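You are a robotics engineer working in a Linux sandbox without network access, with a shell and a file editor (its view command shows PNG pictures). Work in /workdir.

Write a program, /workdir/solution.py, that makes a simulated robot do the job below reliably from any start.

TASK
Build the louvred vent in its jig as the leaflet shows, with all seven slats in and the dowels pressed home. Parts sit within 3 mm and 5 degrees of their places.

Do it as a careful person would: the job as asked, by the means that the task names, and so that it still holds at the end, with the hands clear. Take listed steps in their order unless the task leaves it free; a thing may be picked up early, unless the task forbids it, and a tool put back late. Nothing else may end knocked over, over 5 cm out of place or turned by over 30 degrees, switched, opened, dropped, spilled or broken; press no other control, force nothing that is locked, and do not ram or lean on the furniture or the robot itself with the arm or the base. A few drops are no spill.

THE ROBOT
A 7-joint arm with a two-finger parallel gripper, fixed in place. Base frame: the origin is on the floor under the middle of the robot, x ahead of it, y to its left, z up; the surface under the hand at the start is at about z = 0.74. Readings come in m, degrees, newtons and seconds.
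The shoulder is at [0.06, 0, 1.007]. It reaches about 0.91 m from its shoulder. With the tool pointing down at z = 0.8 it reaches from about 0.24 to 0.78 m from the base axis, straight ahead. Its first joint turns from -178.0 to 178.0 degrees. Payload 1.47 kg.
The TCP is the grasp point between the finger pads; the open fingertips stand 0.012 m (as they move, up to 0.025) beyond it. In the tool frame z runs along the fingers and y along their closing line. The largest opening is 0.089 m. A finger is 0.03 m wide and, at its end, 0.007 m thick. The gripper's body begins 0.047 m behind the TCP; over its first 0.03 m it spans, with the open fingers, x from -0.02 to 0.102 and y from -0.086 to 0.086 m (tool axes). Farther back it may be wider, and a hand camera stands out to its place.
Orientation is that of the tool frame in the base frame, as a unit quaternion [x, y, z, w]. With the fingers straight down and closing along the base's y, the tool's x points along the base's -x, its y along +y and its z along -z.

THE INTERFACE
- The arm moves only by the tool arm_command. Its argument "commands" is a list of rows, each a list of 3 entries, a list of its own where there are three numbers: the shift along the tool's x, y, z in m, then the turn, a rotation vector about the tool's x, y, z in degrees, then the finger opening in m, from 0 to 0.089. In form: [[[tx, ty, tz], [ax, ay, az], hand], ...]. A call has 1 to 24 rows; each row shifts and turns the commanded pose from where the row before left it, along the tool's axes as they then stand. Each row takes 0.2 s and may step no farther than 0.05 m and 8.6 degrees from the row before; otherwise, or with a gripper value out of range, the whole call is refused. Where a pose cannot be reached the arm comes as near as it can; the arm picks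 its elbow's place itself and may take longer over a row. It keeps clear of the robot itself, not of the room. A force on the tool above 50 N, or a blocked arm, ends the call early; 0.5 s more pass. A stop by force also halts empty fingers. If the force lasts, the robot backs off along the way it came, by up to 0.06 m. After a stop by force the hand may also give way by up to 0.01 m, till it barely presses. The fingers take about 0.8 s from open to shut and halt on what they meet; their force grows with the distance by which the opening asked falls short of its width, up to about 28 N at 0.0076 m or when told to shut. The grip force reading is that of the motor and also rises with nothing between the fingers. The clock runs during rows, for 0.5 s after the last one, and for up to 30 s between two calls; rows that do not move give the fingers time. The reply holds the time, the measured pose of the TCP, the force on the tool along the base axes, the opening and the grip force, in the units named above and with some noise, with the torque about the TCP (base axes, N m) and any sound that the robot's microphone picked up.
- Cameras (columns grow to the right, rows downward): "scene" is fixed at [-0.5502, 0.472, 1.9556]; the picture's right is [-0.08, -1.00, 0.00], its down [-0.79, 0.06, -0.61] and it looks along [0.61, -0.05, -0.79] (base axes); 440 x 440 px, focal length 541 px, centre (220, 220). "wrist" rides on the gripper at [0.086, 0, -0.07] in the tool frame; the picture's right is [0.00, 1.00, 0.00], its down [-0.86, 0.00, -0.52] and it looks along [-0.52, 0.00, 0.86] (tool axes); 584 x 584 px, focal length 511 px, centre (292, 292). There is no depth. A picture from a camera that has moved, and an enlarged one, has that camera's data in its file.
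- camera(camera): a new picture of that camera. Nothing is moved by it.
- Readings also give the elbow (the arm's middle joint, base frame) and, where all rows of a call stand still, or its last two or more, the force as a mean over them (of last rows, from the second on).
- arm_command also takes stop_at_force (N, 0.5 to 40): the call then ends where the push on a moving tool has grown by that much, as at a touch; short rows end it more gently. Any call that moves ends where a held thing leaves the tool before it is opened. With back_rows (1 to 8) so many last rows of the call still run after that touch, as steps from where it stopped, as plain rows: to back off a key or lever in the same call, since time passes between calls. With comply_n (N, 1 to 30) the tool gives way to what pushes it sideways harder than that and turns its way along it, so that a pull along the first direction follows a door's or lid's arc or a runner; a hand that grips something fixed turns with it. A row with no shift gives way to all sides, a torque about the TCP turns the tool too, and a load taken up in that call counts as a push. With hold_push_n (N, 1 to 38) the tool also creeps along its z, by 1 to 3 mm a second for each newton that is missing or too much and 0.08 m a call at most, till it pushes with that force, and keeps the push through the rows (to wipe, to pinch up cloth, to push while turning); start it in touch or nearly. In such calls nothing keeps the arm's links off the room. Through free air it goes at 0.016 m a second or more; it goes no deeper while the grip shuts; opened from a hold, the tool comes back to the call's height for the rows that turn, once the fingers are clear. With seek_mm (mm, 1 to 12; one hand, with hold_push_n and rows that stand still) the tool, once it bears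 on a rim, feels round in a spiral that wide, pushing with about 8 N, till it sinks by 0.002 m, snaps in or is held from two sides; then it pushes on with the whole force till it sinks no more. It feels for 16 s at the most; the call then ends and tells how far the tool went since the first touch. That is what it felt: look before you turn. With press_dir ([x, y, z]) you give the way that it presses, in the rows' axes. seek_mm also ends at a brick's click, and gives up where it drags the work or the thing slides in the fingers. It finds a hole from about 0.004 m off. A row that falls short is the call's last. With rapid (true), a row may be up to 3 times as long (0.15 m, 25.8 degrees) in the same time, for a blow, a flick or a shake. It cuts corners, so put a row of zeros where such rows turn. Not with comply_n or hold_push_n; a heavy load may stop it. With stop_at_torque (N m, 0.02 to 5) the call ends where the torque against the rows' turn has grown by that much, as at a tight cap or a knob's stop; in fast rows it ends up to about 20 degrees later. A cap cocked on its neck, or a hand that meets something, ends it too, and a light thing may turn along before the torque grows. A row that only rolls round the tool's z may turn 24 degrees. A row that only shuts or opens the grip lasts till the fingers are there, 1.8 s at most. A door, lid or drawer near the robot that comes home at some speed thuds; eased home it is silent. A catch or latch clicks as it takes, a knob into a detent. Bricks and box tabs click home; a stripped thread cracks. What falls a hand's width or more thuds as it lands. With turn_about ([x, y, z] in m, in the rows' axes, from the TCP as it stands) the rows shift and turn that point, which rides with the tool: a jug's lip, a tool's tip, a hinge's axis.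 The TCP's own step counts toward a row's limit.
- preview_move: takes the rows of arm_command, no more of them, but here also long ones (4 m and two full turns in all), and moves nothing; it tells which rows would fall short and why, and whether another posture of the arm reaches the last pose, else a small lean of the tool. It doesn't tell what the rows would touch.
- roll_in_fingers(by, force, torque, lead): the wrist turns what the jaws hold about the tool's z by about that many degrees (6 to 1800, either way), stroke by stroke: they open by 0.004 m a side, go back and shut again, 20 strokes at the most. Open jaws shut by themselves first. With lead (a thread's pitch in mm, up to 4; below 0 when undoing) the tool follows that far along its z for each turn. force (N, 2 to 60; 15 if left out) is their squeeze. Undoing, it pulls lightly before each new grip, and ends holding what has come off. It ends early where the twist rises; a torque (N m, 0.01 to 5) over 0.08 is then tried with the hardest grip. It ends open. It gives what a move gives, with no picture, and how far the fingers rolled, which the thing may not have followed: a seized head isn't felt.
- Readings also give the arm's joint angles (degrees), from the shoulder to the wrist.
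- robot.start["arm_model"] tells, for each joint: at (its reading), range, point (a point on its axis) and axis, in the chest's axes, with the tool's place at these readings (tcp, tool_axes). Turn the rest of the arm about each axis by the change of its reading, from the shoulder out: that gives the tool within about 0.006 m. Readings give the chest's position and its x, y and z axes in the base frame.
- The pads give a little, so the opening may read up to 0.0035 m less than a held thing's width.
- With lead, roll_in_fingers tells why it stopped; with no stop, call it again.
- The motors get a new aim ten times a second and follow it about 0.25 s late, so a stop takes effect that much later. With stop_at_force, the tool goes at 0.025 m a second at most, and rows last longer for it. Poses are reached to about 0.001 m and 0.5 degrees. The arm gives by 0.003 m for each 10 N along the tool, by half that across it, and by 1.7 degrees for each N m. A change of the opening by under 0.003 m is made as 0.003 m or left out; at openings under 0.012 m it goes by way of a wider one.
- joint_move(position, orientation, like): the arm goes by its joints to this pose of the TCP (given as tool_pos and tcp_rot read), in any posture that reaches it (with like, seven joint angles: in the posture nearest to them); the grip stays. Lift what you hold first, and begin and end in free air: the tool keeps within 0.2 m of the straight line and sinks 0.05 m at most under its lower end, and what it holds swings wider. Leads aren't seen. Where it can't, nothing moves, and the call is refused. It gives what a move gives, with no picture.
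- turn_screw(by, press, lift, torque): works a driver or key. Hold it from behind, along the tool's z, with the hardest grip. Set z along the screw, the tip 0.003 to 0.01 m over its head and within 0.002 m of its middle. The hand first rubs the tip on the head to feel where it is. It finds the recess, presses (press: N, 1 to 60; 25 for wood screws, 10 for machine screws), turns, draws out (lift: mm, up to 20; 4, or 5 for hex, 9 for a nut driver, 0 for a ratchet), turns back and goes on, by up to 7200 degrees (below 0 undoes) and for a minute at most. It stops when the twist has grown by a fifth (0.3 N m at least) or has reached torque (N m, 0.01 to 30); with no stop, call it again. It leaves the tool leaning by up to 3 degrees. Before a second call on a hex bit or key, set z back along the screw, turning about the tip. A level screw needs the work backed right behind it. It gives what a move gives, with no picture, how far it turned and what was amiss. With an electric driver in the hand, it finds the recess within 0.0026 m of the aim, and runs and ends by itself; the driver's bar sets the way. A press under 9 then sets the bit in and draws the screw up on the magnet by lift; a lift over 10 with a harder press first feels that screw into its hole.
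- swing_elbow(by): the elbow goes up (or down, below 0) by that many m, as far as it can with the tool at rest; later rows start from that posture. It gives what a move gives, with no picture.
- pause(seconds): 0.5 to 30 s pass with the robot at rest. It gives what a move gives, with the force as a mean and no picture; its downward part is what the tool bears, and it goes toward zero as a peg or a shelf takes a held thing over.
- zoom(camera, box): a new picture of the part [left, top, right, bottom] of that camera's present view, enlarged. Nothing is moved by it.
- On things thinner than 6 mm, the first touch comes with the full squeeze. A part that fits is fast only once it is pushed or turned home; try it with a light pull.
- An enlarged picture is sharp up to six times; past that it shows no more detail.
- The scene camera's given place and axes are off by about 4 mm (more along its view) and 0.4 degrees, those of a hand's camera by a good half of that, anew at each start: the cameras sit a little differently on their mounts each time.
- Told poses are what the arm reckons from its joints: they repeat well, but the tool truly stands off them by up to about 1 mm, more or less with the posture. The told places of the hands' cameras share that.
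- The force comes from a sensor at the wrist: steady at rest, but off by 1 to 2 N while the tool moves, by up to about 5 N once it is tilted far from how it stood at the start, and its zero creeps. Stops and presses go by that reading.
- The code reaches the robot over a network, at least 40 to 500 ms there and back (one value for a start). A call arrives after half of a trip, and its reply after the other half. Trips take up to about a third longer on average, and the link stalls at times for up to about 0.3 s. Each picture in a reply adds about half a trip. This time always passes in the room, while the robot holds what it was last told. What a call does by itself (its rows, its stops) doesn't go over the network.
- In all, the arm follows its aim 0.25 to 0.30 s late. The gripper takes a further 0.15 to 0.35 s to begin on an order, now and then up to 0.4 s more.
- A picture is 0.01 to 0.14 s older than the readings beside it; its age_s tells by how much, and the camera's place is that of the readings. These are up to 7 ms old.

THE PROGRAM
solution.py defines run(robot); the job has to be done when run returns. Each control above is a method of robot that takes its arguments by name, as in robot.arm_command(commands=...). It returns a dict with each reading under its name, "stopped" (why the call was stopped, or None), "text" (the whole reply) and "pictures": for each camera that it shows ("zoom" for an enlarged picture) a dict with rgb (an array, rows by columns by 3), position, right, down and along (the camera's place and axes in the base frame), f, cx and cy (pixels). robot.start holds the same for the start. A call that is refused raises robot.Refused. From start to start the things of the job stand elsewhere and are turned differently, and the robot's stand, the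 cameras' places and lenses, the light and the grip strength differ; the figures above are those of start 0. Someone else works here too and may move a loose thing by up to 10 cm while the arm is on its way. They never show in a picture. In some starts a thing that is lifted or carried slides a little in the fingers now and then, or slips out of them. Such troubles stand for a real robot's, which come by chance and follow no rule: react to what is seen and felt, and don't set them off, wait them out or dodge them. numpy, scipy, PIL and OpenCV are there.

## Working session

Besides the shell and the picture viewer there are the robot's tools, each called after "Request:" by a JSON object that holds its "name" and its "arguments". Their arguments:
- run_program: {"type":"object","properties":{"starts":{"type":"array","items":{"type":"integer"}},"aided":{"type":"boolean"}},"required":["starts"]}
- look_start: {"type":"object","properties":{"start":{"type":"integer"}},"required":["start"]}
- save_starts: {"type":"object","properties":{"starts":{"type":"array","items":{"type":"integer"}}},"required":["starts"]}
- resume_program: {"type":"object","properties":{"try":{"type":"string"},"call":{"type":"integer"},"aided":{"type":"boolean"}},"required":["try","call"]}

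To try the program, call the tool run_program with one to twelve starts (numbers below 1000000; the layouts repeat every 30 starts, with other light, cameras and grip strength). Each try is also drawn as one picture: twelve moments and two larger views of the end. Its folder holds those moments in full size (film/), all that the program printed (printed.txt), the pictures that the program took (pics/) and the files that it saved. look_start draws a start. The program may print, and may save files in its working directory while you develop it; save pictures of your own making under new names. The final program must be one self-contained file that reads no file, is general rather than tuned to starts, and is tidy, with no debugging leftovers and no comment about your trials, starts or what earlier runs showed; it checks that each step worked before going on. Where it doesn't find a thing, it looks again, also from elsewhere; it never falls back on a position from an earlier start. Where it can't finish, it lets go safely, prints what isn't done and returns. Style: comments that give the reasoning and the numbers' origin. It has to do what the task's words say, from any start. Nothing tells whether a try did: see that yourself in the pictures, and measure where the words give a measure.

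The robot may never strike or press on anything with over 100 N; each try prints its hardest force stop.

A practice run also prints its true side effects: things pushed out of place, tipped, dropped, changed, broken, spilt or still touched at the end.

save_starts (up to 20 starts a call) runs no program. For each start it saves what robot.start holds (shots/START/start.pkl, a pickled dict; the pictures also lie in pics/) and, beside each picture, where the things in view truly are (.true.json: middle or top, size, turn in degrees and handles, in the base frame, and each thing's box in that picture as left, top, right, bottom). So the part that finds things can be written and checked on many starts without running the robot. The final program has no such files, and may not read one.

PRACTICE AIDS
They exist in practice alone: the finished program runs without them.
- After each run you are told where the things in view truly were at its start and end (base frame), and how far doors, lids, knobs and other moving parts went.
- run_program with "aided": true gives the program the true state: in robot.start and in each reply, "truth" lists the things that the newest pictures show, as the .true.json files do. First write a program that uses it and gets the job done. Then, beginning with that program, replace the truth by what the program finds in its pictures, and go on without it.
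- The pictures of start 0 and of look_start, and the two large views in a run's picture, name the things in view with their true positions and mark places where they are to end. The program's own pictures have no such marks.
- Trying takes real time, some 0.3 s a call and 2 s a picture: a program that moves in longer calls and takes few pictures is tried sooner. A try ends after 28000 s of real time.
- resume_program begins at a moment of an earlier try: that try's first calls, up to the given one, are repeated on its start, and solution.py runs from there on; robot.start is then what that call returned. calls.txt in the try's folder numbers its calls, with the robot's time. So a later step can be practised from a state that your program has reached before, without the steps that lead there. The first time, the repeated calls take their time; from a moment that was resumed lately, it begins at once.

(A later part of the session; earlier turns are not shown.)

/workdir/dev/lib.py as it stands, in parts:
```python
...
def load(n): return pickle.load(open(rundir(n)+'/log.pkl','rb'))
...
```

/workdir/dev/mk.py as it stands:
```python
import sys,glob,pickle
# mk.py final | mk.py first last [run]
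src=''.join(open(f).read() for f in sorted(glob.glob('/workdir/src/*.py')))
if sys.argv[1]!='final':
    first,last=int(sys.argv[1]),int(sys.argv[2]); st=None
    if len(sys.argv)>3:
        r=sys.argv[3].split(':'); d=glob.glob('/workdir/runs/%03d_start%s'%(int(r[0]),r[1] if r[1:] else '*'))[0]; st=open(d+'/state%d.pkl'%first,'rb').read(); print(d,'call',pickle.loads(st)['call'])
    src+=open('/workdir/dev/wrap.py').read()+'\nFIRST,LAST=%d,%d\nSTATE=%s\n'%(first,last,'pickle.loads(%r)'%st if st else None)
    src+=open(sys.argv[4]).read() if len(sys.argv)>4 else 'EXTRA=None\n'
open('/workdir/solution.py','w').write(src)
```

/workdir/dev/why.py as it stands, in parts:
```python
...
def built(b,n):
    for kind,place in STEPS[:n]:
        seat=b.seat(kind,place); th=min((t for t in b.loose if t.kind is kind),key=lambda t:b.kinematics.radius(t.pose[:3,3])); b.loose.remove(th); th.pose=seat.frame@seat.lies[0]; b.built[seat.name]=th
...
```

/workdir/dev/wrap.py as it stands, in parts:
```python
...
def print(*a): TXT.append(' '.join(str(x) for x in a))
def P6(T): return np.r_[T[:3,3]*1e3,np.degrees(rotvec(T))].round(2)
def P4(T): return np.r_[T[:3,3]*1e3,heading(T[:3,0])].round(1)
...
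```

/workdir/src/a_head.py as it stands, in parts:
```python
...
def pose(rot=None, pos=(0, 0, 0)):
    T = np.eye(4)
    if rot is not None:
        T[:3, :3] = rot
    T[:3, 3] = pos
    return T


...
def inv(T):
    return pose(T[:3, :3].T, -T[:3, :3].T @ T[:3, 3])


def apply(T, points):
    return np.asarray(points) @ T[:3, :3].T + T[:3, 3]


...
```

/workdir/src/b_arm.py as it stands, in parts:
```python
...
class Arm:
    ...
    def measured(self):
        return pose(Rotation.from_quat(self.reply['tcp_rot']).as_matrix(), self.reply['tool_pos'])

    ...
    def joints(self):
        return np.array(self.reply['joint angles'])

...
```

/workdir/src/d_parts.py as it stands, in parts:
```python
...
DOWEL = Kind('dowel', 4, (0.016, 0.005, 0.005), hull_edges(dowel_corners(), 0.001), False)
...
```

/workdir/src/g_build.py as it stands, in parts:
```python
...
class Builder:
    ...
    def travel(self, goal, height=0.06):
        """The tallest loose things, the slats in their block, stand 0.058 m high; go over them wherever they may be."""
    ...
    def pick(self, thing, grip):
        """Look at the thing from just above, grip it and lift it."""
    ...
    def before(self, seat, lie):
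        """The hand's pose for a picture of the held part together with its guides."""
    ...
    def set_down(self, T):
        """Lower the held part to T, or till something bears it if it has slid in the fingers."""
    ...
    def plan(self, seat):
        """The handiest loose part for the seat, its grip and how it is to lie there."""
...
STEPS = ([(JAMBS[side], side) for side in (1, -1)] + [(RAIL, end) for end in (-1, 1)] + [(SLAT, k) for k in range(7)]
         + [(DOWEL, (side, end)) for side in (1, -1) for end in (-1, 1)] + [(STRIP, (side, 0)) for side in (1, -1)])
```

View /workdir/pics/v.png

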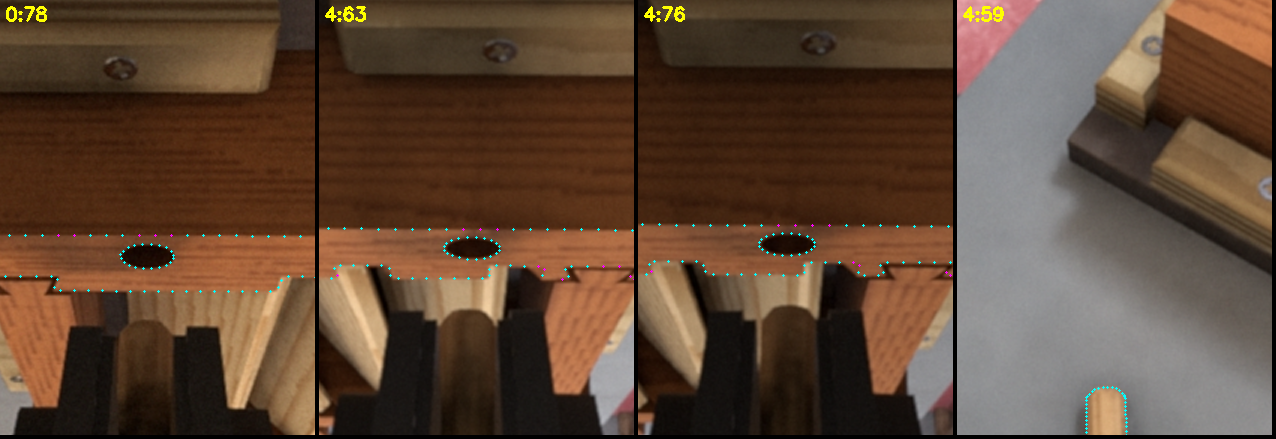

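```bash
cd /workdir; python - <<'EOF'
import json,glob
print(json.load(open(glob.glob('/workdir/shots/4/pics/*wrist*.true.json')[0]))['things'][:1])
EOF
cat > dev/x4.py <<'EOF'
def EXTRA(b):
    arm=b.arm
    def truth(tag,name='dowel'):
        r=b.robot.camera(camera='wrist'); arm.reply={**arm.reply,**{k:r[k] for k in ('tool_pos','tcp_rot')}}; T=arm.measured@b.hold
        c=[np.array(t['centre']) for t in r['truth'] if t['name']==name]
        if c:
            c=min(c,key=lambda c:np.linalg.norm(c-T[:3,3])); builtins.print('  ',tag,'true-believed in dowel frame',(apply(inv(T),c)*1e3).round(1),'base',((c-T[:3,3])*1e3).round(1))
        return r
    for k in (13,14):
        seat=b.seat(DOWEL,STEPS[k][1]); thing,grip,lie=b.plan(seat); T0=thing.pose
        b.pick(thing,grip); builtins.print('hold',P6(b.hold@grip.tool),'level',b.level,'q',arm.joints.round()); truth('lifted')
        b.travel(b.before(seat,lie)); r=truth('hover')
        for t in r['truth']:
            if t['name']=='jamb': builtins.print('   jamb',((np.array(t['centre'])-b.built['right jamb'].pose[:3,3])*1e3).round(1),t['yaw'],P4(b.built['right jamb'].pose))
        b.set_down(thing.pose); b.loose.pop()
EOF
python dev/mk.py 13 13 23:4 dev/x4.py
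```

```text
[{'name': 'jamb', 'centre': [0.217, 0.429, 0.763], 'size': [0.3, 0.024, 0.046], 'yaw': -138.0, 'tilt': 0, 'foot_top_z': [0.74, 0.786]}]
/workdir/runs/023_start4 call 331
```

Request:
{"name": "resume_program", "arguments": {"try": "023_start4", "call": 331, "aided": true}}

```text
start 4: the program ran to its end; ended at 758 s after 12 calls; force stops 0; side effects: louvre dowel2 is still touched; picture: runs/024_start4/film.png
truly, at the start (base frame, m): jamb middle [0.217, 0.429, 0.763], turned -138.0 degrees; end rail middle [0.413, 0.074, 0.763], turned 44.0 degrees; cover strip middle [0.099, 0.558, 0.747], turned 46.0 degrees; jamb middle [0.214, 0.517, 0.763], turned -128.0 degrees; end rail middle [0.503, 0.043, 0.763], turned 43.0 degrees; cover strip middle [0.189, 0.741, 0.747], turned 47.0 degrees; slat middle [0.608, 0.277, 0.773], turned -37.0 degrees; slat middle [0.591, 0.251, 0.773], turned -37.0 degrees; slat middle [0.569, 0.229, 0.773], turned -37.0 degrees; slat middle [0.552, 0.203, 0.773], turned -37.0 degrees; slat middle [0.535, 0.177, 0.773], turned -37.0 degrees; slat middle [0.513, 0.155, 0.773], turned -37.0 degrees; slat middle [0.496, 0.129, 0.773], turned -37.0 degrees; dowel middle [0.698, 0.405, 0.745], turned -32.0 degrees; dowel middle [0.395, 0.155, 0.745], turned 80.0 degrees; dowel middle [0.361, 0.069, 0.745], turned -109.0 degrees
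truly, at the end (base frame, m): jamb middle [0.288, 0.419, 0.775], turned -135.0 degrees; end rail middle [0.254, 0.267, 0.775], turned 45.0 degrees; cover strip middle [0.099, 0.558, 0.747], turned 46.0 degrees; jamb middle [0.405, 0.302, 0.775], turned -135.0 degrees; end rail middle [0.439, 0.453, 0.775], turned 45.0 degrees; cover strip middle [0.189, 0.741, 0.747], turned 47.0 degrees; slat middle [0.412, 0.426, 0.777], turned 135.0 degrees; slat middle [0.39, 0.404, 0.777], turned 135.0 degrees; slat middle [0.368, 0.382, 0.777], turned 135.0 degrees; slat middle [0.346, 0.36, 0.777], turned 135.0 degrees; slat middle [0.325, 0.338, 0.777], turned 135.0 degrees; slat middle [0.303, 0.316, 0.777], turned 135.0 degrees; slat middle [0.281, 0.294, 0.777], turned 135.0 degrees; dowel middle [0.698, 0.405, 0.745], turned -32.0 degrees; dowel middle [0.699, 0.324, 0.768], turned 92.0 degrees; slat block middle [0.552, 0.203, 0.752], turned -37.0 degrees
hold [ 0.31  0.   -0.38  0.   -0.03 -0.  ] level 0.7392 q [  28.   43.    2.   96. -115.   26.  133.]
')}}; T=arm.measured@b.hold
                                                                  ~^^^
KeyError: 'tool_pos'
```

```bash
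cd /workdir && wc -l src/*.py && cat src/a_head.py src/b_arm.py
```

```text
  142 src/a_head.py
  229 src/b_arm.py
  295 src/c_eyes.py
  111 src/d_parts.py
  115 src/e_find.py
  245 src/f_plan.py
  576 src/g_build.py
 1713 total
"""Build the louvred vent: two jambs, two end rails, seven slats, four dowels, two cover strips.

Poses are 4 x 4 matrices in the base frame, lengths are metres and angles degrees.
The jig's frame has its origin in the middle of the plate's top, x along the jambs and away
from the robot, y to the left and z up.
"""
import contextlib
import functools
import itertools
import re

import cv2
import numpy as np
import scipy.fft
from scipy.ndimage import gaussian_filter1d, maximum_filter1d
from scipy.spatial import ConvexHull
from scipy.spatial.transform import Rotation

MM = 0.001


class Trouble(Exception):
    """A step did not work; the caller may look again and retry."""


class NoWay(Trouble):
    """No clear way leads to a pose."""


# ---------------------------------------------------------------------------- poses

def pose(rot=None, pos=(0, 0, 0)):
    T = np.eye(4)
    if rot is not None:
        T[:3, :3] = rot
    T[:3, 3] = pos
    return T


def shift(x=0.0, y=0.0, z=0.0):
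    return pose(pos=(x, y, z))


def turn(axis, degrees):
    return pose(Rotation.from_euler(axis, degrees, degrees=True).as_matrix())


def nudge(v):
    """A pose from a shift (m) and a rotation vector (rad)."""
    return pose(Rotation.from_rotvec(v[3:]).as_matrix(), v[:3])


def inv(T):
    return pose(T[:3, :3].T, -T[:3, :3].T @ T[:3, 3])


def apply(T, points):
    return np.asarray(points) @ T[:3, :3].T + T[:3, 3]


def rotvec(T):
    return Rotation.from_matrix(T[:3, :3]).as_rotvec()


def apart(A, B):
    """Distance and angle between two poses."""
    D = inv(A) @ B
    return np.linalg.norm(D[:3, 3]), np.degrees(np.linalg.norm(rotvec(D)))


def between(A, B, s):
    """The pose a fraction s of the way from A to B."""
    rot = A[:3, :3] @ Rotation.from_rotvec(s * rotvec(inv(A) @ B)).as_matrix()
    return pose(rot, A[:3, 3] + s * (B[:3, 3] - A[:3, 3]))


def flat(x, y, z, heading):
    return shift(x, y, z) @ turn('z', heading)


def heading(v):
    return np.degrees(np.arctan2(v[1], v[0]))


def wrap(degrees):
    return (degrees + 180) % 360 - 180


def raised(T, by):
    return shift(z=by) @ T


def box(x, y, z):
    """A box from its three spans, as (pose, half sizes)."""
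    spans = np.array([x, y, z], float)
    return pose(pos=spans.mean(1)), np.abs(spans[:, 1] - spans[:, 0]) / 2


def placed(T, boxes):
    return [(T @ B, half) for B, half in boxes]


CORNERS = np.array(list(itertools.product((-1, 1), repeat=3)), float)


def box_outline(boxes, spacing):
    """Points along the twelve edges of each box."""
    points = []
    for B, half in boxes:
        for axis in range(3):
            along = np.linspace(-1, 1, 2 + int(2 * half[axis] / spacing))
            for corner in CORNERS[CORNERS[:, axis] > 0]:
                line = np.tile(corner, (len(along), 1))
                line[:, axis] = along
                points.append(apply(B, line * half))
    return np.vstack(points)


def gap(points, boxes):
    """Least distance from the points to the boxes, below zero inside one."""
    middle = points.mean(0)
    reach = np.linalg.norm(points - middle, axis=1).max()
    least = 0.05
    for B, half in boxes:
        if np.linalg.norm(np.maximum(np.abs((middle - B[:3, 3]) @ B[:3, :3]) - half, 0)) - reach > max(least, 0):
            continue
        out = np.abs((points - B[:3, 3]) @ B[:3, :3]) - half
        least = min(least, (np.linalg.norm(np.maximum(out, 0), axis=1) + np.minimum(out.max(1), 0)).min())
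    return least


def hidden(eye, points, boxes):
    """Which points have a box between them and the eye."""
    blocked = np.zeros(len(points), bool)
    for B, half in boxes:
        origin = (eye - B[:3, 3]) @ B[:3, :3]
        rays = (points - eye) @ B[:3, :3]
        rays[np.abs(rays) < 1e-9] = 1e-9
        a, b = (-half - origin) / rays, (half - origin) / rays
        enter, leave = np.minimum(a, b).max(1), np.maximum(a, b).min(1)
        blocked |= (enter < leave) & (leave > 0) & (enter < 1)
    return blocked


# ---------------------------------------------------------------------------- the hand and the arm

OPEN = 0.089
DOWN = turn('x', 180)  # fingers down, the camera on the +x side
STRAIGHT = 23          # joint 4 with the arm stretched
CAMERA_TILT = 31.15    # the wrist camera looks this far from the fingers' direction
WRIST_CAMERA = shift(0.0856, 0, -0.0696) @ turn('y', -CAMERA_TILT) @ turn('z', 90)


def tip(opening):
    """How far the fingertips stand beyond the TCP; the linkage swings them along an arc."""
    return np.interp(opening, [0, 0.02, 0.045, 0.07, OPEN], [0.0244, 0.0252, 0.0236, 0.0185, 0.0124])


def finger_boxes(opening):
    """Pads, their backing and the linkage in the tool frame, as measured on the hand's outline."""
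    t, w = tip(opening), opening / 2
    elbow_y = np.interp(opening, [0, 0.02, 0.045, OPEN], [0.051, 0.061, 0.071, 0.086])
    elbow_z = np.interp(opening, [0, 0.02, 0.045, OPEN], [-0.036, -0.041, -0.049, -0.066])
    boxes = []
    for side in (-1, 1):
        boxes += [box((-0.016, 0.016), (side * w, side * (w + 0.007)), (t - 0.040, t)),
                  box((-0.008, 0.008), (side * (w + 0.007), side * (w + 0.0135)), (t - 0.050, t - 0.008)),
                  box((-0.014, 0.014), (side * (w + 0.004), side * (w + 0.016)), (t - 0.066, t - 0.038))]
        a, b = np.array([0, side * (w + 0.014), t - 0.047]), np.array([0, side * elbow_y, elbow_z])
        slope = np.degrees(np.arctan2(b[2] - a[2], b[1] - a[1]))
        boxes.append((shift(*(a + b) / 2) @ turn('x', slope) @ shift(z=-side * 0.006),
                      np.array([0.007, np.linalg.norm(b - a) / 2, 0.007])))
    return boxes


BODY_BOXES = [box((-0.028, 0.028), (-0.052, 0.052), (-0.080, -0.047)),
              box((-0.036, 0.036), (-0.052, 0.052), (-0.150, -0.080)),
              box((-0.058, -0.034), (-0.017, 0.017), (-0.120, -0.080)),   # the cable's plug
              box((0.071, 0.108), (-0.014, 0.014), (-0.100, -0.063)),     # the camera
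              box((-0.045, 0.045), (-0.045, 0.045), (-0.290, -0.150))]    # the last wrist link
BODY_POINTS = box_outline(BODY_BOXES, 0.008)


class Hand:
    """The hand at one opening, with what it holds, as boxes and as points on their edges."""

    def __init__(self, opening, load=()):
        fingers = finger_boxes(opening)
        self.boxes = fingers + BODY_BOXES + list(load)
        self.points = np.vstack([box_outline(fingers + list(load), 0.005), BODY_POINTS])

    def lowest(self, T):
        return (self.points @ T[2, :3]).min() + T[2, 3]


bare_hand = functools.cache(Hand)


class Kinematics:
    """The arm's model from robot.start, used to choose poses that it reaches in an easy posture."""

    def __init__(self, start):
        model, chest = start['arm_model'], np.array(start['chest position'])
        self.zero = np.array(model['at'])
        self.low, self.high = np.array(model['range']).T + [[5], [-5]]
        self.points = np.array(model['point']) + chest
        self.axes = np.array(model['axis']) / np.linalg.norm(model['axis'], axis=1)[:, None]
        self.tool = pose(Rotation.from_matrix(np.array(model['tool_axes']).T).as_matrix(), model['tcp'] + chest)
        self.shoulder = self.points[1]

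    def forward(self, q):
        """The tool's pose, and a point on and the direction of each joint's axis."""
        turns = Rotation.from_rotvec(self.axes * np.radians(q - self.zero)[:, None]).as_matrix()
        R, t = np.eye(3), np.zeros(3)
        points, axes = np.empty((7, 3)), np.empty((7, 3))
        for i in range(7):
            points[i], axes[i] = R @ self.points[i] + t, R @ self.axes[i]
            R = R @ turns[i]
            t = points[i] - R @ self.points[i]
        return pose(R, t) @ self.tool, points, axes

    def bearing(self, point):
        return heading(point - self.shoulder)

    def radius(self, point):
        return np.linalg.norm((point - self.shoulder)[:2])

    def solve_from(self, T, q, bend=15):
        """Damped Newton steps with joint 3 held, since it only swings the elbow.

        The elbow has to stay bent by `bend`; 15 degrees leave 6 mm of reach for the model's error.
        """
        q, free = np.array(q, float), [0, 1, 3, 4, 5, 6]
        for _ in range(30):
            now, points, axes = self.forward(q)
            error = np.r_[T[:3, 3] - now[:3, 3], 0.3 * rotvec(T @ inv(now))]
            if np.linalg.norm(error) < 0.3 * MM:
                return q if q[3] > STRAIGHT + bend else None
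            J = np.vstack([np.cross(axes, now[:3, 3] - points).T, 0.3 * axes.T])[:, free]
            step = np.degrees(np.linalg.solve(J.T @ J + 2e-4 * np.eye(6), J.T @ error))
            q[free] += step * min(1, 25 / np.abs(step).max())
            q = np.clip(q, self.low, self.high)
        return None

    def solve(self, T, strict=True):
        """Joint angles that reach T with the elbow up and, if strict, the wrist bent inward; or None."""
        behind = apply(T, (0, 0, -0.247))  # where the last joint's axis passes the wrist
        span = np.linalg.norm(behind - self.shoulder)
        if strict and (not 0.17 < span < 0.72 or self.radius(behind) < 0.13):
            return None
        arm = [self.bearing(behind), np.interp(span, (0.2, 0.45, 0.7), (-30, 5, 65)), 0,
               np.interp(span, (0.2, 0.45, 0.7), (170, 125, 30))]
        wrist = self.forward(np.r_[arm, 0, 0, 0])[0][:3, :3].T @ T[:3, :3]
        q5, q6, q7 = heading(-wrist[:, 2]), np.degrees(np.arccos(wrist[2, 2])), -heading(wrist[2])
        for roll in (q7, -np.sign(q7) * 165)[:1 + (abs(q7) > 150)]:
            q = self.solve_from(T, np.clip(arm + [q5, q6, roll], self.low, self.high), 15 if strict else 5)
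            if q is not None and (not strict or q[3] < 175 and q[5] > 12 and abs(q[4]) < 120):
                return q
        return None

    @staticmethod
    def strain(q):
        """Zero for an easy posture, about one where the arm is nearly stretched or folded or a joint near its end."""
        return (np.maximum([(60 - q[3]) / 20, (q[3] - 155) / 15, (30 - q[5]) / 20, (abs(q[4]) - 80) / 40,
                            (abs(q[6]) - 155) / 15], 0) ** 2).sum()

    def link_points(self, q):
        """The centre line of the forearm and wrist; these links are about 0.05 m in radius."""
        points = self.forward(q)[1]
        return np.vstack([np.linspace(points[3], points[4], 8), np.linspace(points[4], points[6], 4)])


class Arm:
    """Sends rows. They are relative to the commanded pose, so that pose is kept here as `aim`."""

    def __init__(self, robot):
        self.robot = robot
        self.reply = robot.start
        self.kinematics = Kinematics(robot.start)
        self.aim = self.measured
        self.aim_is_exact = False
        self.opening = OPEN

    @property
    def measured(self):
        return pose(Rotation.from_quat(self.reply['tcp_rot']).as_matrix(), self.reply['tool_pos'])

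    @property
    def joints(self):
        return np.array(self.reply['joint angles'])

    def follow(self, poses, step=0.03, degrees=7.0, rest=0, **options):
        """Go through the poses in straight lines; returns the reason of a stop, or None."""
        path = [self.aim]
        for T in poses:
            start = path[-1]
            distance, angle = apart(start, T)
            count = int(max(1, np.ceil(distance / step - 1e-6), np.ceil(angle / degrees - 1e-6)))
            path += [between(start, T, (i + 1) / count) for i in range(count)]
        path += [path[-1]] * rest
        for first in range(0, len(path) - 1, 24):
            part = path[first:first + 25]
            steps = [inv(A) @ B for A, B in zip(part, part[1:])]
            rows = [[D[:3, 3].tolist(), np.degrees(rotvec(D)).tolist(), float(self.opening)] for D in steps]
            self.reply = self.robot.arm_command(commands=rows, **options)
            self.aim = part[-1]
            if self.reply['stopped']:
                self.aim = self.stopped_at(part)
                self.aim_is_exact = False
                if 'left the tool' in self.reply['stopped']:
                    raise Trouble('the part slipped out of the fingers')
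                return self.reply['stopped']
            if 'out of reach' in self.reply['text']:
                self.aim, self.aim_is_exact = self.measured, False
                raise Trouble('a pose is out of reach')
        return None

    def stopped_at(self, path):
        """After a stop at a touch the commanded pose lies on the row's line, abreast of the tool."""
        row = re.search(r'row (\d+)', self.reply['stopped'])
        if not row or "row's line" not in self.reply['stopped']:
            return self.measured
        A, B = path[int(row.group(1)) - 1], path[int(row.group(1))]
        line = B[:3, 3] - A[:3, 3]
        if np.linalg.norm(line) < 1e-6:
            return B
        along = (self.measured[:3, 3] - A[:3, 3]) @ line / (line @ line)
        return pose(B[:3, :3], A[:3, 3] + along * line)

    def move(self, *poses, **options):
        """A move through free air, which has to arrive."""
        stopped = self.follow(poses, **options)
        if stopped:
            raise Trouble('a move was stopped: ' + stopped)
        # At rest the tool stands within about 1 mm and 0.7 degrees; after a wide swing it needs time to get there.
        for limit in (1.2, 1.6, 2.5, 4):
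            distance, angle = apart(self.measured, self.aim)
            if distance < limit * MM and angle < 0.7 * limit:
                return
            goal = self.aim
            if limit > 1.2 and not self.aim_is_exact:
                self.aim = self.measured
            self.follow([goal])
        self.aim, self.aim_is_exact = self.measured, False
        raise Trouble('a pose was not reached')

    def seek(self, way, force):
        """Press along this way and feel round for a hole; returns whether the tool sank into one."""
        self.reply = self.robot.arm_command(commands=[[[0, 0, 0], [0, 0, 0], float(self.opening)]] * 10, seek_mm=6,
                                            hold_push_n=force, press_dir=(way @ self.aim[:3, :3]).tolist())
        self.aim, self.aim_is_exact = self.measured, False
        return 'it sank' in (self.reply['stopped'] or '')

    def set_fingers(self, opening):
        self.opening = opening
        self.follow([self.aim], rest=2)
        return self.reply['width']

    def take_posture(self, q):
        """In free air: take the planned posture, which also makes `aim` exact again."""
        if self.aim_is_exact and np.abs(self.joints - q).max() < 12:
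            return
        try:
            self.reply = self.robot.joint_move(position=self.aim[:3, 3].tolist(), like=q.tolist(),
                                               orientation=Rotation.from_matrix(self.aim[:3, :3]).as_quat().tolist())
        except self.robot.Refused:
            return
        self.aim_is_exact = not self.reply['stopped']
        if self.reply['stopped']:
            self.aim = self.measured
            raise Trouble('a change of posture was stopped')
```

```bash
cd /workdir && cat src/c_eyes.py src/d_parts.py
```

```text
# ---------------------------------------------------------------------------- seeing

# Mixes of red, green and blue in which a thing stands out as brighter than what is round it.
WOOD = [(1.0, 0.0, -1.0)]             # any wood against the grey bench, the dark plate or its own shaded side
RED = [(1.4, -1.4, 0.0)]              # the frame's red wood, also against pale wood
PALE = WOOD + [(-0.9, 1.5, 0.0)]      # pale wood, also against red wood
LIT = [(0.7, 0.1, -0.35)]              # the lit top of a slat, even where the picture is overexposed
YELLOW = [(0.0, 1.6, -1.6)]
BRIGHT = [(0.3, 0.4, 0.3)]
DARK = [(-0.4, -0.5, -0.4)]
CONTRAST = 25.0            # a step of this many grey levels is more than grain or a soft shadow
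TO_RADIANS = np.repeat([1, np.pi / 180], 3)


def shade_gain(brightness):
    """An edge in the shade is weaker by as much as the light is."""
    return 120 / np.clip(brightness, 50, 120)


def edge_points(a, b, out, face, back, spacing):
    """Rows of (point, direction, way out of the thing, normal to face the eye, normal to face away)."""
    length = np.linalg.norm(b - a)
    count = max(1, round(length / spacing))
    return [[a + (b - a) * (i + 0.5) / count, (b - a) / length, out, face, back] for i in range(count)]


def face_edges(outline, z, spacing=0.003):
    """The rim of a level face: anticlockwise round the material, clockwise round a hole in it."""
    corners, up = np.c_[outline, np.full(len(outline), z)], np.array([0, 0, 1.0])
    return np.array([row for a, b in zip(corners, np.roll(corners, -1, 0))
                     for row in edge_points(a, b, np.cross(b - a, up) / np.linalg.norm(b - a), up, -up, spacing)])


def rectangle(x, y):
    return np.array([(x[0], y[0]), (x[1], y[0]), (x[1], y[1]), (x[0], y[1])])


def hole_edges(x, y, z, radius):
    angles = -np.linspace(0, 2 * np.pi, 20, endpoint=False)
    return face_edges(np.c_[np.cos(angles), np.sin(angles)] * radius / np.cos(np.pi / 20) + (x, y), z, radius)


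def hull_edges(corners, spacing=0.003):
    """The edges of a convex body; each counts only while it lies on the body's outline."""
    hull, rows = ConvexHull(corners), []
    normals = hull.equations[:, :3]
    for i, triangle in enumerate(hull.simplices):
        for k, j in enumerate(hull.neighbors[i]):
            if normals[i] @ normals[j] < 0.9999:
                a, b = corners[np.delete(triangle, k)]
                rows += edge_points(a, b, normals[i] + normals[j], normals[i], normals[j], spacing)
    return np.array(rows)


def crosswise(edges):
    return np.abs(edges[:, 1, 0]) < 0.75


def balanced(edges, times):
    """Only a long thing's few crosswise edges tell its place along itself, so they are counted several times."""
    return np.repeat(edges, np.where(crosswise(edges), times, 1), 0)


def moved(T, edges):
    edges = edges @ T[:3, :3].T
    edges[:, 0] += T[:3, 3]
    return edges


class Camera:
    """Holds how a camera truly sits against its told place, and the gains that undo its colour cast."""

    def __init__(self):
        self.error, self.gain = np.eye(4), np.ones(3)


class Picture:
    def __init__(self, data, camera):
        axes = np.array([data['right'], data['down'], data['along']]).T
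        self.told = pose(Rotation.from_matrix(axes).as_matrix(), data['position'])
        self.camera, self.f = camera, data['f']
        self.middle = np.array([data['cx'], data['cy']]) - 0.5
        self.rgb = data['rgb'].astype(np.float32)

    @property
    def pose(self):
        return self.told @ self.camera.error

    @property
    def tool(self):
        """The wrist camera's place is told more finely than the tool's."""
        return self.told @ inv(WRIST_CAMERA)

    def pixels(self, points):
        p = apply(inv(self.pose), points)
        return self.middle + self.f * p[..., :2] / np.maximum(p[..., 2:], 1e-3)

    def cover(self, boxes, margin):
        """Blank out what these boxes hide."""
        for B, half in boxes:
            points = box_outline([(B, half + margin)], 0.01)
            points = points[apply(inv(self.pose), points)[:, 2] > 0.005]
            if len(points) > 2:
                cv2.fillConvexPoly(self.rgb, cv2.convexHull(self.pixels(points).round().astype(np.int32)), (np.nan,) * 3)

    def sample(self, points, tint):
        """The tint's mixes at an array (rows by columns) of points in the room; NaN where they are not seen."""
        uv = np.clip(self.pixels(points), -9, 9999).astype(np.float32)
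        return cv2.remap(self.rgb, uv, None, cv2.INTER_LINEAR, borderValue=(np.nan,) * 3) @ np.float32(
            tint * self.camera.gain).T

    def profiles(self, edges, offsets, tint, screens):
        """For each edge point in view, how far the tint drops at these offsets across the edge."""
        eye = self.pose[:3, 3]
        point, along, out, face, back = edges.transpose(1, 0, 2)
        distance = np.linalg.norm(point - eye, axis=1)
        ray = (point - eye) / distance[:, None]
        across = np.cross(along, ray)
        size = np.linalg.norm(across, axis=1)
        uv = self.pixels(point)
        seen = (((face * ray).sum(1) < 0) & ((back * ray).sum(1) >= 0) & (size > 0.25)
                & ((uv > 0) & (uv < self.rgb.shape[1])).all(1))
        seen[seen] = ~hidden(eye, point[seen] - 1.5 * MM * ray[seen], screens)
        if not seen.any():
            return np.empty((0, 3)), np.empty((0, 3)), np.empty(0), np.empty((0, len(offsets)))
        across = (across * (np.sign((across * out).sum(1)) / np.maximum(size, 1e-9))[:, None])[seen]
        point, along, pixel = point[seen], along[seen], distance[seen] / self.f
        step = offsets[1] - offsets[0]
        blur = max(1.0, 0.8 * np.median(pixel) / step)
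        pad = int(3 * blur + 0.5)
        line = point[:, None] + (offsets[0] + step * np.arange(-pad, len(offsets) + pad))[:, None] * across[:, None]
        values = np.mean([self.sample(line + k * 0.5 * MM * along[:, None], [*tint, *BRIGHT]) for k in (-1, 0, 1)], 0)
        drop = -gaussian_filter1d(values[..., :-1], blur, 1, order=1, truncate=3).min(2) * blur * np.sqrt(2 * np.pi)
        drop = (drop * shade_gain(maximum_filter1d(np.nan_to_num(values[..., -1]), 2 * pad + 1)))[:, pad:-pad]
        keep = np.isfinite(drop[:, len(offsets) // 2])
        return point[keep], across[keep], pixel[keep], np.nan_to_num(drop[keep])


def fit(edges, guess, pictures, spread, tint=WOOD, screens=(), camera_spread=None):
    """Lay a thing's edges on the pictures.

    spread is how far the guess may be off along (m) and about (degrees) its own axes. With
    camera_spread the camera's mounting is adjusted as well. Returns the pose, the share of the
    edge points in view that lie on a clear edge, and their number.
    """
    sigma = np.r_[spread * TO_RADIANS, camera_spread * TO_RADIANS if camera_spread else np.zeros(6)]
    camera, mounting = pictures[0].camera, pictures[0].camera.error
    lever = np.linalg.norm(edges[:, 0], axis=1).max()
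    reach = np.clip(2.5 * max(sigma[:3].max(), sigma[3:6].max() * lever, 2 * sigma[6:9].max()), 3 * MM, 0.03)
    draws = np.random.default_rng(0).normal(size=(1500, 12)) * (np.arange(1500) > 0)[:, None]
    x, T, scatter = np.zeros(12), guess, 1.0   # x counts in spreads
    reaches = [reach]
    while reaches[-1] > 2.5 * MM:
        reaches.append(reaches[-1] / 2)
    for stage, reach in enumerate(reaches + reaches[-1:] * 2):
        offsets = np.linspace(-reach, reach, 41)
        slopes, pixels, drops = [], [], []
        for picture in pictures:
            point, across, pixel, drop = picture.profiles(moved(T, edges), offsets, tint, screens)
            twists = [np.c_[across @ F[:3, :3], np.cross(point - F[:3, 3], across) @ F[:3, :3]]
                      for F in (T, picture.pose)]
            slopes.append(np.c_[twists[0], -twists[1]] * sigma)
            pixels.append(pixel)
            drops.append(drop)
        slope, pixel, drop = np.vstack(slopes), np.concatenate(pixels), np.vstack(drops)
        if len(drop) < 8:
            camera.error = mounting
            return guess, 0.0, 0
        rows, step = np.arange(len(drop)), offsets[1] - offsets[0]
        change = np.zeros(12)
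        if stage < len(reaches) - 1:
            # Far from the answer the nearest edge may be the wrong one, so try many poses first.
            reward = np.pad(gaussian_filter1d(np.tanh(drop / CONTRAST), 1.5), ((0, 0), (1, 1)))
            some = rows[::1 + len(rows) // 500]
            trials = draws * scatter
            at = np.clip(np.rint(trials @ slope[some].T / step).astype(int) + 21, 0, 42)
            change = trials[np.argmax(reward[some, at].mean(1) - 0.002 * ((x + trials) ** 2).sum(1))]
            scatter /= 2
        expected = slope @ change
        near = np.maximum(reach / 5, 1.5 * pixel)
        peaks = np.pad((drop[:, 1:-1] >= drop[:, :-2]) & (drop[:, 1:-1] > drop[:, 2:]), ((0, 0), (1, 1)))
        merit = peaks * np.maximum(drop, 0) * np.exp(-0.5 * ((offsets - expected[:, None]) / near[:, None]) ** 2)
        at = np.clip(merit.argmax(1), 1, 39)
        before, top, after = (drop[rows, at + k] for k in (-1, 0, 1))
        found = offsets[at] + step * np.clip(0.5 * (after - before) / np.maximum(2 * top - before - after, 1e-6), -1, 1)
        clear = peaks[rows, at] * np.tanh(np.maximum(top, 0) / (2 * CONTRAST)) ** 2
        noise = np.maximum(0.6 * pixel, reach / 12)
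        for _ in range(4):
            # Neighbours along an edge share their errors, so ten points count as one.
            weight = clear / (1 + ((found - slope @ change) / noise) ** 2) ** 2 / noise ** 2 / 10
            change = np.linalg.solve(slope.T @ (weight[:, None] * slope) + np.eye(12), slope.T @ (weight * found) - x)
        x += change
        T, camera.error = guess @ nudge(x[:6] * sigma[:6]), mounting @ nudge(x[6:] * sigma[6:])
    on_edge = (clear > 0.1) & (np.abs(found - slope @ change) < np.maximum(1.2 * pixel, 0.5 * MM))
    return T, on_edge.mean(), int(on_edge.sum())


def fit_closely(edges, guess, picture, spread, tint, screens=()):
    """Like fit, but None unless the crosswise edges agree too; the long ones match anywhere along a thing."""
    sigma = spread * TO_RADIANS
    loosest = np.argmax(sigma * np.repeat([1, np.linalg.norm(edges[:, 0], axis=1).max()], 3))
    for off in (0, -1.5, 1.5):
        T = guess @ nudge(off * sigma * np.eye(6)[loosest])
        for _ in range(2):   # the second time the guess no longer pulls
            T, share, count = fit(edges, T, [picture], spread, tint, screens)
        _, ends_share, _ = fit(edges[crosswise(edges)], T, [picture], np.zeros(6), tint, screens)
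        if share > 0.4 and count > 20 and ends_share > 0.35:
            return T
    return None


class Grain:
    """The marks on a thing's top, noted while it lies at a known place, to know it by in later pictures."""

    def __init__(self, picture, T, half):
        x, y = np.meshgrid(*(np.arange(-h + 0.5 * MM, h - 0.5 * MM, 0.4 * MM) for h in half[:2]))
        points = np.dstack([x, y, np.full(x.shape, half[2])])
        marks = self.marks(picture, picture.pixels(apply(T, points)))
        clear = np.abs(np.nan_to_num(marks)) > np.nanmedian(np.abs(marks))
        self.points, self.values = points[clear].astype(np.float32), marks[clear]

    @staticmethod
    @functools.lru_cache(2)
    def relief(picture):
        """The fine detail alone, which shade and colour cast leave as it is."""
        grey = np.log(picture.rgb.sum(2) + 30)
        return np.tanh((cv2.GaussianBlur(grey, (5, 5), 1.0) - cv2.GaussianBlur(grey, (11, 11), 2.5)) / 0.015)

    def marks(self, picture, pixels):
        return cv2.remap(self.relief(picture), np.clip(pixels, -9, 9999).astype(np.float32), None, cv2.INTER_LINEAR,
                         borderValue=np.nan)

    def locate(self, picture, guess, pivot):
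        """Its pose, if it has at most slid along its x and z and swivelled about the pivot, and how well it matches."""
        rng, spread = np.random.default_rng(0), np.array([0.005, 0.0003, 0.009, 8])
        trials = np.vstack([rng.normal(size=(count, 4)) * [size, 1, size, size]
                            for count, size in ((6000, 1), (2000, 0.35), (500, 0.08))])
        in_view = np.isfinite(self.marks(picture, picture.pixels(apply(guess, self.points[:, None]))))[:, 0]
        some = rng.permutation(np.nonzero(in_view)[0])[:700]
        (x, y, z), values = (self.points[some] - np.float32(pivot)).T, self.values[some]
        if len(some) < 100:
            return guess, 0.0
        for scatter in (0.1, 0.07, 0.05, 0.03, 0.02, 0.01, 0):
            along, across, up, swivel = np.float32(trials * spread).T[..., None]
            c, s = np.cos(np.radians(swivel)), np.sin(np.radians(swivel))
            points = np.dstack([c * x + s * z + along, y + across, c * z - s * x + up])
            marks = self.marks(picture, picture.pixels(apply(guess @ shift(*pivot), points)))
            seen, marks = np.isfinite(marks), np.nan_to_num(marks)
            match = marks @ values / np.sqrt(((marks ** 2).sum(1) + 5) * (seen @ values ** 2 + 5))
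            order = np.argsort(-match)
            trials = np.repeat(trials[order[:50]], 20, 0)
            # Half of the new trials step along differences of good ones, which follows a narrow ridge.
            trials[1::2] += rng.normal(size=(500, 4)) * scatter * np.array([1, 4, 1, 1])
            trials[2::2] += (rng.permutation(trials) - rng.permutation(trials))[2::2] * 0.7
        along, across, up, swivel = trials[0] * spread
        return guess @ shift(*pivot) @ shift(along, 0, up) @ turn('y', swivel) @ shift(*-pivot), match[order[0]]


class Plan:
    """The pictures laid on one level. Edges at that height agree in all of them; others smear."""

    def __init__(self, pictures, frame, x, y, cell, tint=WOOD):
        self.frame, self.cell = frame @ shift(x[0], y[0]), cell
        columns, rows = np.meshgrid(np.arange(0, x[1] - x[0], cell), np.arange(0, y[1] - y[0], cell))
        points = apply(self.frame, np.dstack([columns, rows, 0 * rows]))
        self.slope, views = np.zeros((2,) + rows.shape, np.float32), np.zeros(rows.shape, np.float32)
        for picture in pictures:
            image = cv2.GaussianBlur(picture.sample(points, tint[:1])[..., 0], (3, 3), 0.7)
            slope = np.array([cv2.Sobel(image, cv2.CV_32F, 1, 0), cv2.Sobel(image, cv2.CV_32F, 0, 1)]) / 3
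            size = np.hypot(*slope) + 1e-3
            views += np.isfinite(size)
            self.slope += np.nan_to_num(slope / size * np.tanh(size / (1.5 * CONTRAST)))
        self.slope /= np.maximum(views, 1)

    def search(self, edges, turns, count):
        """The best places of a face's rim, as (score, pose); the poses lie in the plan's level."""
        half = int(np.linalg.norm(edges[:, 0, :2], axis=1).max() / self.cell) + 4
        size = [cv2.getOptimalDFTSize(n + half) for n in self.slope.shape[1:]]
        spectra = scipy.fft.rfft2(self.slope, size)
        best, best_turn = np.full(self.slope.shape[1:], -1.0), np.zeros(self.slope.shape[1:])
        for degrees in turns:
            turned = moved(turn('z', degrees), edges)
            column, row = np.rint(-turned[:, 0, :2] / self.cell).astype(int).T
            stencil = np.zeros([2] + size, np.float32)
            for axis in (0, 1):
                np.add.at(stencil[axis], (row, column), -turned[:, 2, axis] / len(edges))
            score = scipy.fft.irfft2((spectra * scipy.fft.rfft2(stencil)).sum(0), size)[:len(best), :best.shape[1]]
            best_turn[score > best] = degrees
            best = np.maximum(best, score)
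        rows, columns = np.nonzero(best == cv2.dilate(best, np.ones((7, 7))))
        order = np.argsort(-best[rows, columns])[:count]
        return [(best[r, c], self.frame @ flat(c * self.cell, r * self.cell, 0, best_turn[r, c]))
                for r, c in zip(rows[order], columns[order])]


# ---------------------------------------------------------------------------- the kit
# All sizes were measured in close pictures of the parts. A part's frame lies in its middle, with
# x along its length, y across its thickness and z up as it is built in.

PLATE = 0.012                                  # the jig's plate above the bench
JAMB_Y = 0.082                                 # a jamb's middle; the jig leaves it 1 mm each way
SOCKET_X = 0.131                               # the dovetail sockets
MOUTHS = -0.114 + 0.031 * np.arange(7)         # where the grooves break through a jamb's top
HOLE_X, HOLE_Y, HOLE_DEPTH = 0.105, 0.0036, 0.017
SLOTS = 0.031 * np.arange(-3, 4)               # the slat block's slots
SLOT_FLOOR = 0.008                             # how high a slat stands in its slot
HALF_TURNS = [np.eye(4), turn('z', 180), turn('x', 180), turn('y', 180)]


def chamfered(half, by):
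    return np.vstack([CORNERS * (np.array(half) - by * (1 - np.eye(3)[axis])) for axis in range(3)])


def mirrored(edges, axis):
    return edges * (1 - 2 * np.eye(3)[axis])


def all_corners(edges):
    edges = np.vstack([edges, mirrored(edges, 0)])
    return np.vstack([edges, mirrored(edges, 1)])


def jamb_top(side):
    """The top of the left jamb (side 1, its grooves face -y) or of its mirror image."""
    notches = [(x, 0.00545, 0.00545) for x in MOUTHS] + [(x, 0.0059, 0.0078) for x in (-SOCKET_X, SOCKET_X)]
    outline = [(0.15, -0.012), (0.15, 0.012), (-0.15, 0.012), (-0.15, -0.012)]
    for x, mouth, back in sorted(notches):
        outline += [(x - mouth, -0.012), (x - back, -0.005), (x + back, -0.005), (x + mouth, -0.012)]
    edges = np.vstack([face_edges(outline, 0.023)] + [hole_edges(x, HOLE_Y, 0.023, 0.0052) for x in (-HOLE_X, HOLE_X)])
    return edges if side > 0 else mirrored(edges, 1)


def rail_top():
    """The tails and their shoulders are tapered by 1.5 mm, so the top face is that much smaller."""
    end = np.array([(0.0681, -0.009), (0.0681, -0.0034), (0.0751, -0.0057), (0.0751, 0.0057), (0.0681, 0.0034),
                    (0.0681, 0.009)])
    return face_edges(np.vstack([end, -end]), 0.023, 0.002)


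def sides(corners):
    """A body's outline without that of its top face."""
    edges = hull_edges(corners)
    return edges[edges[:, 3, 2] < 0.99]


def dowel_corners():
    angles = np.linspace(0, 2 * np.pi, 16, endpoint=False)
    return np.array([(end * x, radius * np.cos(a), radius * np.sin(a)) for a in angles for end in (-1, 1)
                     for x, radius in ((0.016, 0.0033), (0.0142, 0.005))])


class Kind:
    def __init__(self, name, count, half, edges, red, twins=HALF_TURNS):
        self.name, self.count, self.half, self.edges, self.red = name, count, np.array(half), edges, red
        self.tint = RED if red else PALE
        self.close = balanced(edges, 2)   # the edges for close pictures
        self.twins = twins    # the turns after which it is the same again
        self.points = box_outline([(np.eye(4), self.half)], 0.006)


JAMB_HALF, RAIL_HALF, SLAT_HALF = (0.15, 0.012, 0.023), (0.0766, 0.009, 0.023), (0.0765, 0.0035, 0.025)
STRIP_HALF = (0.15, 0.017, 0.007)
JAMBS = {side: Kind(name, 1, JAMB_HALF, np.vstack([jamb_top(side), sides(CORNERS * JAMB_HALF)]), True, twins=[np.eye(4)])
         for side, name in ((1, 'left jamb'), (-1, 'right jamb'))}
RAIL = Kind('end rail', 2, RAIL_HALF, np.vstack([rail_top(), sides(np.vstack([
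    CORNERS * half for half in ((0.0681, 0.009, 0.023), (0.0696, 0.009, 0.019), (0.0751, 0.0057, 0.023),
                                (0.0766, 0.0072, 0.019))]))]), True)
STRIP = Kind('cover strip', 2, STRIP_HALF, np.vstack(
    [face_edges(rectangle((-0.15, 0.15), (-0.017, 0.017)), 0.007), sides(CORNERS * STRIP_HALF)]
    + [hole_edges(x, 0, 0.007, 0.0054) for x in (-HOLE_X, HOLE_X)]), True)
SLAT = Kind('slat', 7, SLAT_HALF, hull_edges(chamfered(SLAT_HALF, 1.3 * MM), 0.002), False)
SLAT.tint = LIT + PALE
SLAT_TOP = SLAT.edges[SLAT.edges[:, 0, 2] > 0.018]   # what shows of it between its neighbours
SLAT.close = balanced(SLAT_TOP[np.abs(SLAT_TOP[:, 1, 2]) < 0.9], 8)
DOWEL = Kind('dowel', 4, (0.016, 0.005, 0.005), hull_edges(dowel_corners(), 0.001), False)
SLAT_BLOCK = Kind('slat block', 1, (0.045, 0.108, 0.012), hull_edges(CORNERS * (0.045, 0.108, 0.012)), False)
DOWEL_BLOCK = Kind('dowel block', 1, (0.075, 0.02, 0.01), hull_edges(CORNERS * (0.075, 0.02, 0.01)), False)
KINDS = [*JAMBS.values(), RAIL, SLAT, DOWEL, STRIP, SLAT_BLOCK, DOWEL_BLOCK]

# The jig: side blocks, and end stops with a filler between the jambs. Its screw heads lie flush
# with the blocks and look the same from all sides, so they serve to measure the camera's mounting.
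JIG_BOXES = ([box((-0.165, 0.165), (-0.110, 0.110), (-PLATE, 0))]
             + [box((a * 0.080, a * 0.140), (b * 0.095, b * 0.113), (0, 0.0135)) for a in (-1, 1) for b in (-1, 1)]
             + [box((a * 0.151, a * 0.167), (-0.099, 0.099), (0, 0.0135)) for a in (-1, 1)]
             + [box((a * 0.140, a * 0.151), (-0.069, 0.069), (0, 0.0135)) for a in (-1, 1)])
END_STOP = np.array([(0.140, -0.069), (0.151, -0.069), (0.151, -0.099), (0.167, -0.099), (0.167, 0.099),
                     (0.151, 0.099), (0.151, 0.069), (0.140, 0.069)])
JIG_RIMS = np.vstack([face_edges(END_STOP, 0), face_edges(-END_STOP, 0),
                      all_corners(face_edges(rectangle((0.080, 0.140), (0.095, 0.113)), 0))])
JIG_RIM_Z = 0.012
JIG_SCREWS = all_corners(np.vstack([hole_edges(x, y, 0.0135, 0.0034) for x, y in ((0.159, 0.082), (0.110, 0.104))]))

JIG_WOOD = np.array([205, 180, 135])   # the end stops' colour, to which the pictures are balanced

# The jig is fixed to a bench in a corner of the room. In the jig's frame, as measured in pictures from above:
BENCH = ((-0.205, 0.485), (-0.62, 0.62))
WALLS = [box((0.49, 0.7), (-0.8, 1.2), (0, 0.9)), box((-0.8, 0.5), (-0.8, -0.63), (0, 0.9))]
AREA = ((-0.28, 0.48), (-0.62, 0.66))   # where to search; things may stick out over the free edges

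# The leaflet is an A3 sheet on an easel; its frame lies in the middle of its foot, x to the back.
SHEET = turn('y', -60)
LEAFLET_EDGES = moved(SHEET, face_edges(rectangle((0, 0.3), (-0.21, 0.21)), 0))
LEAFLET_BOXES = (placed(SHEET, [box((0, 0.305), (-0.212, 0.212), (-0.01, 0.002))])
                 + [box((0.15, 0.2), (-0.212, 0.212), (-0.004, 0.265)), box((0, 0.2), (-0.212, 0.212), (-0.004, 0.004))])
```

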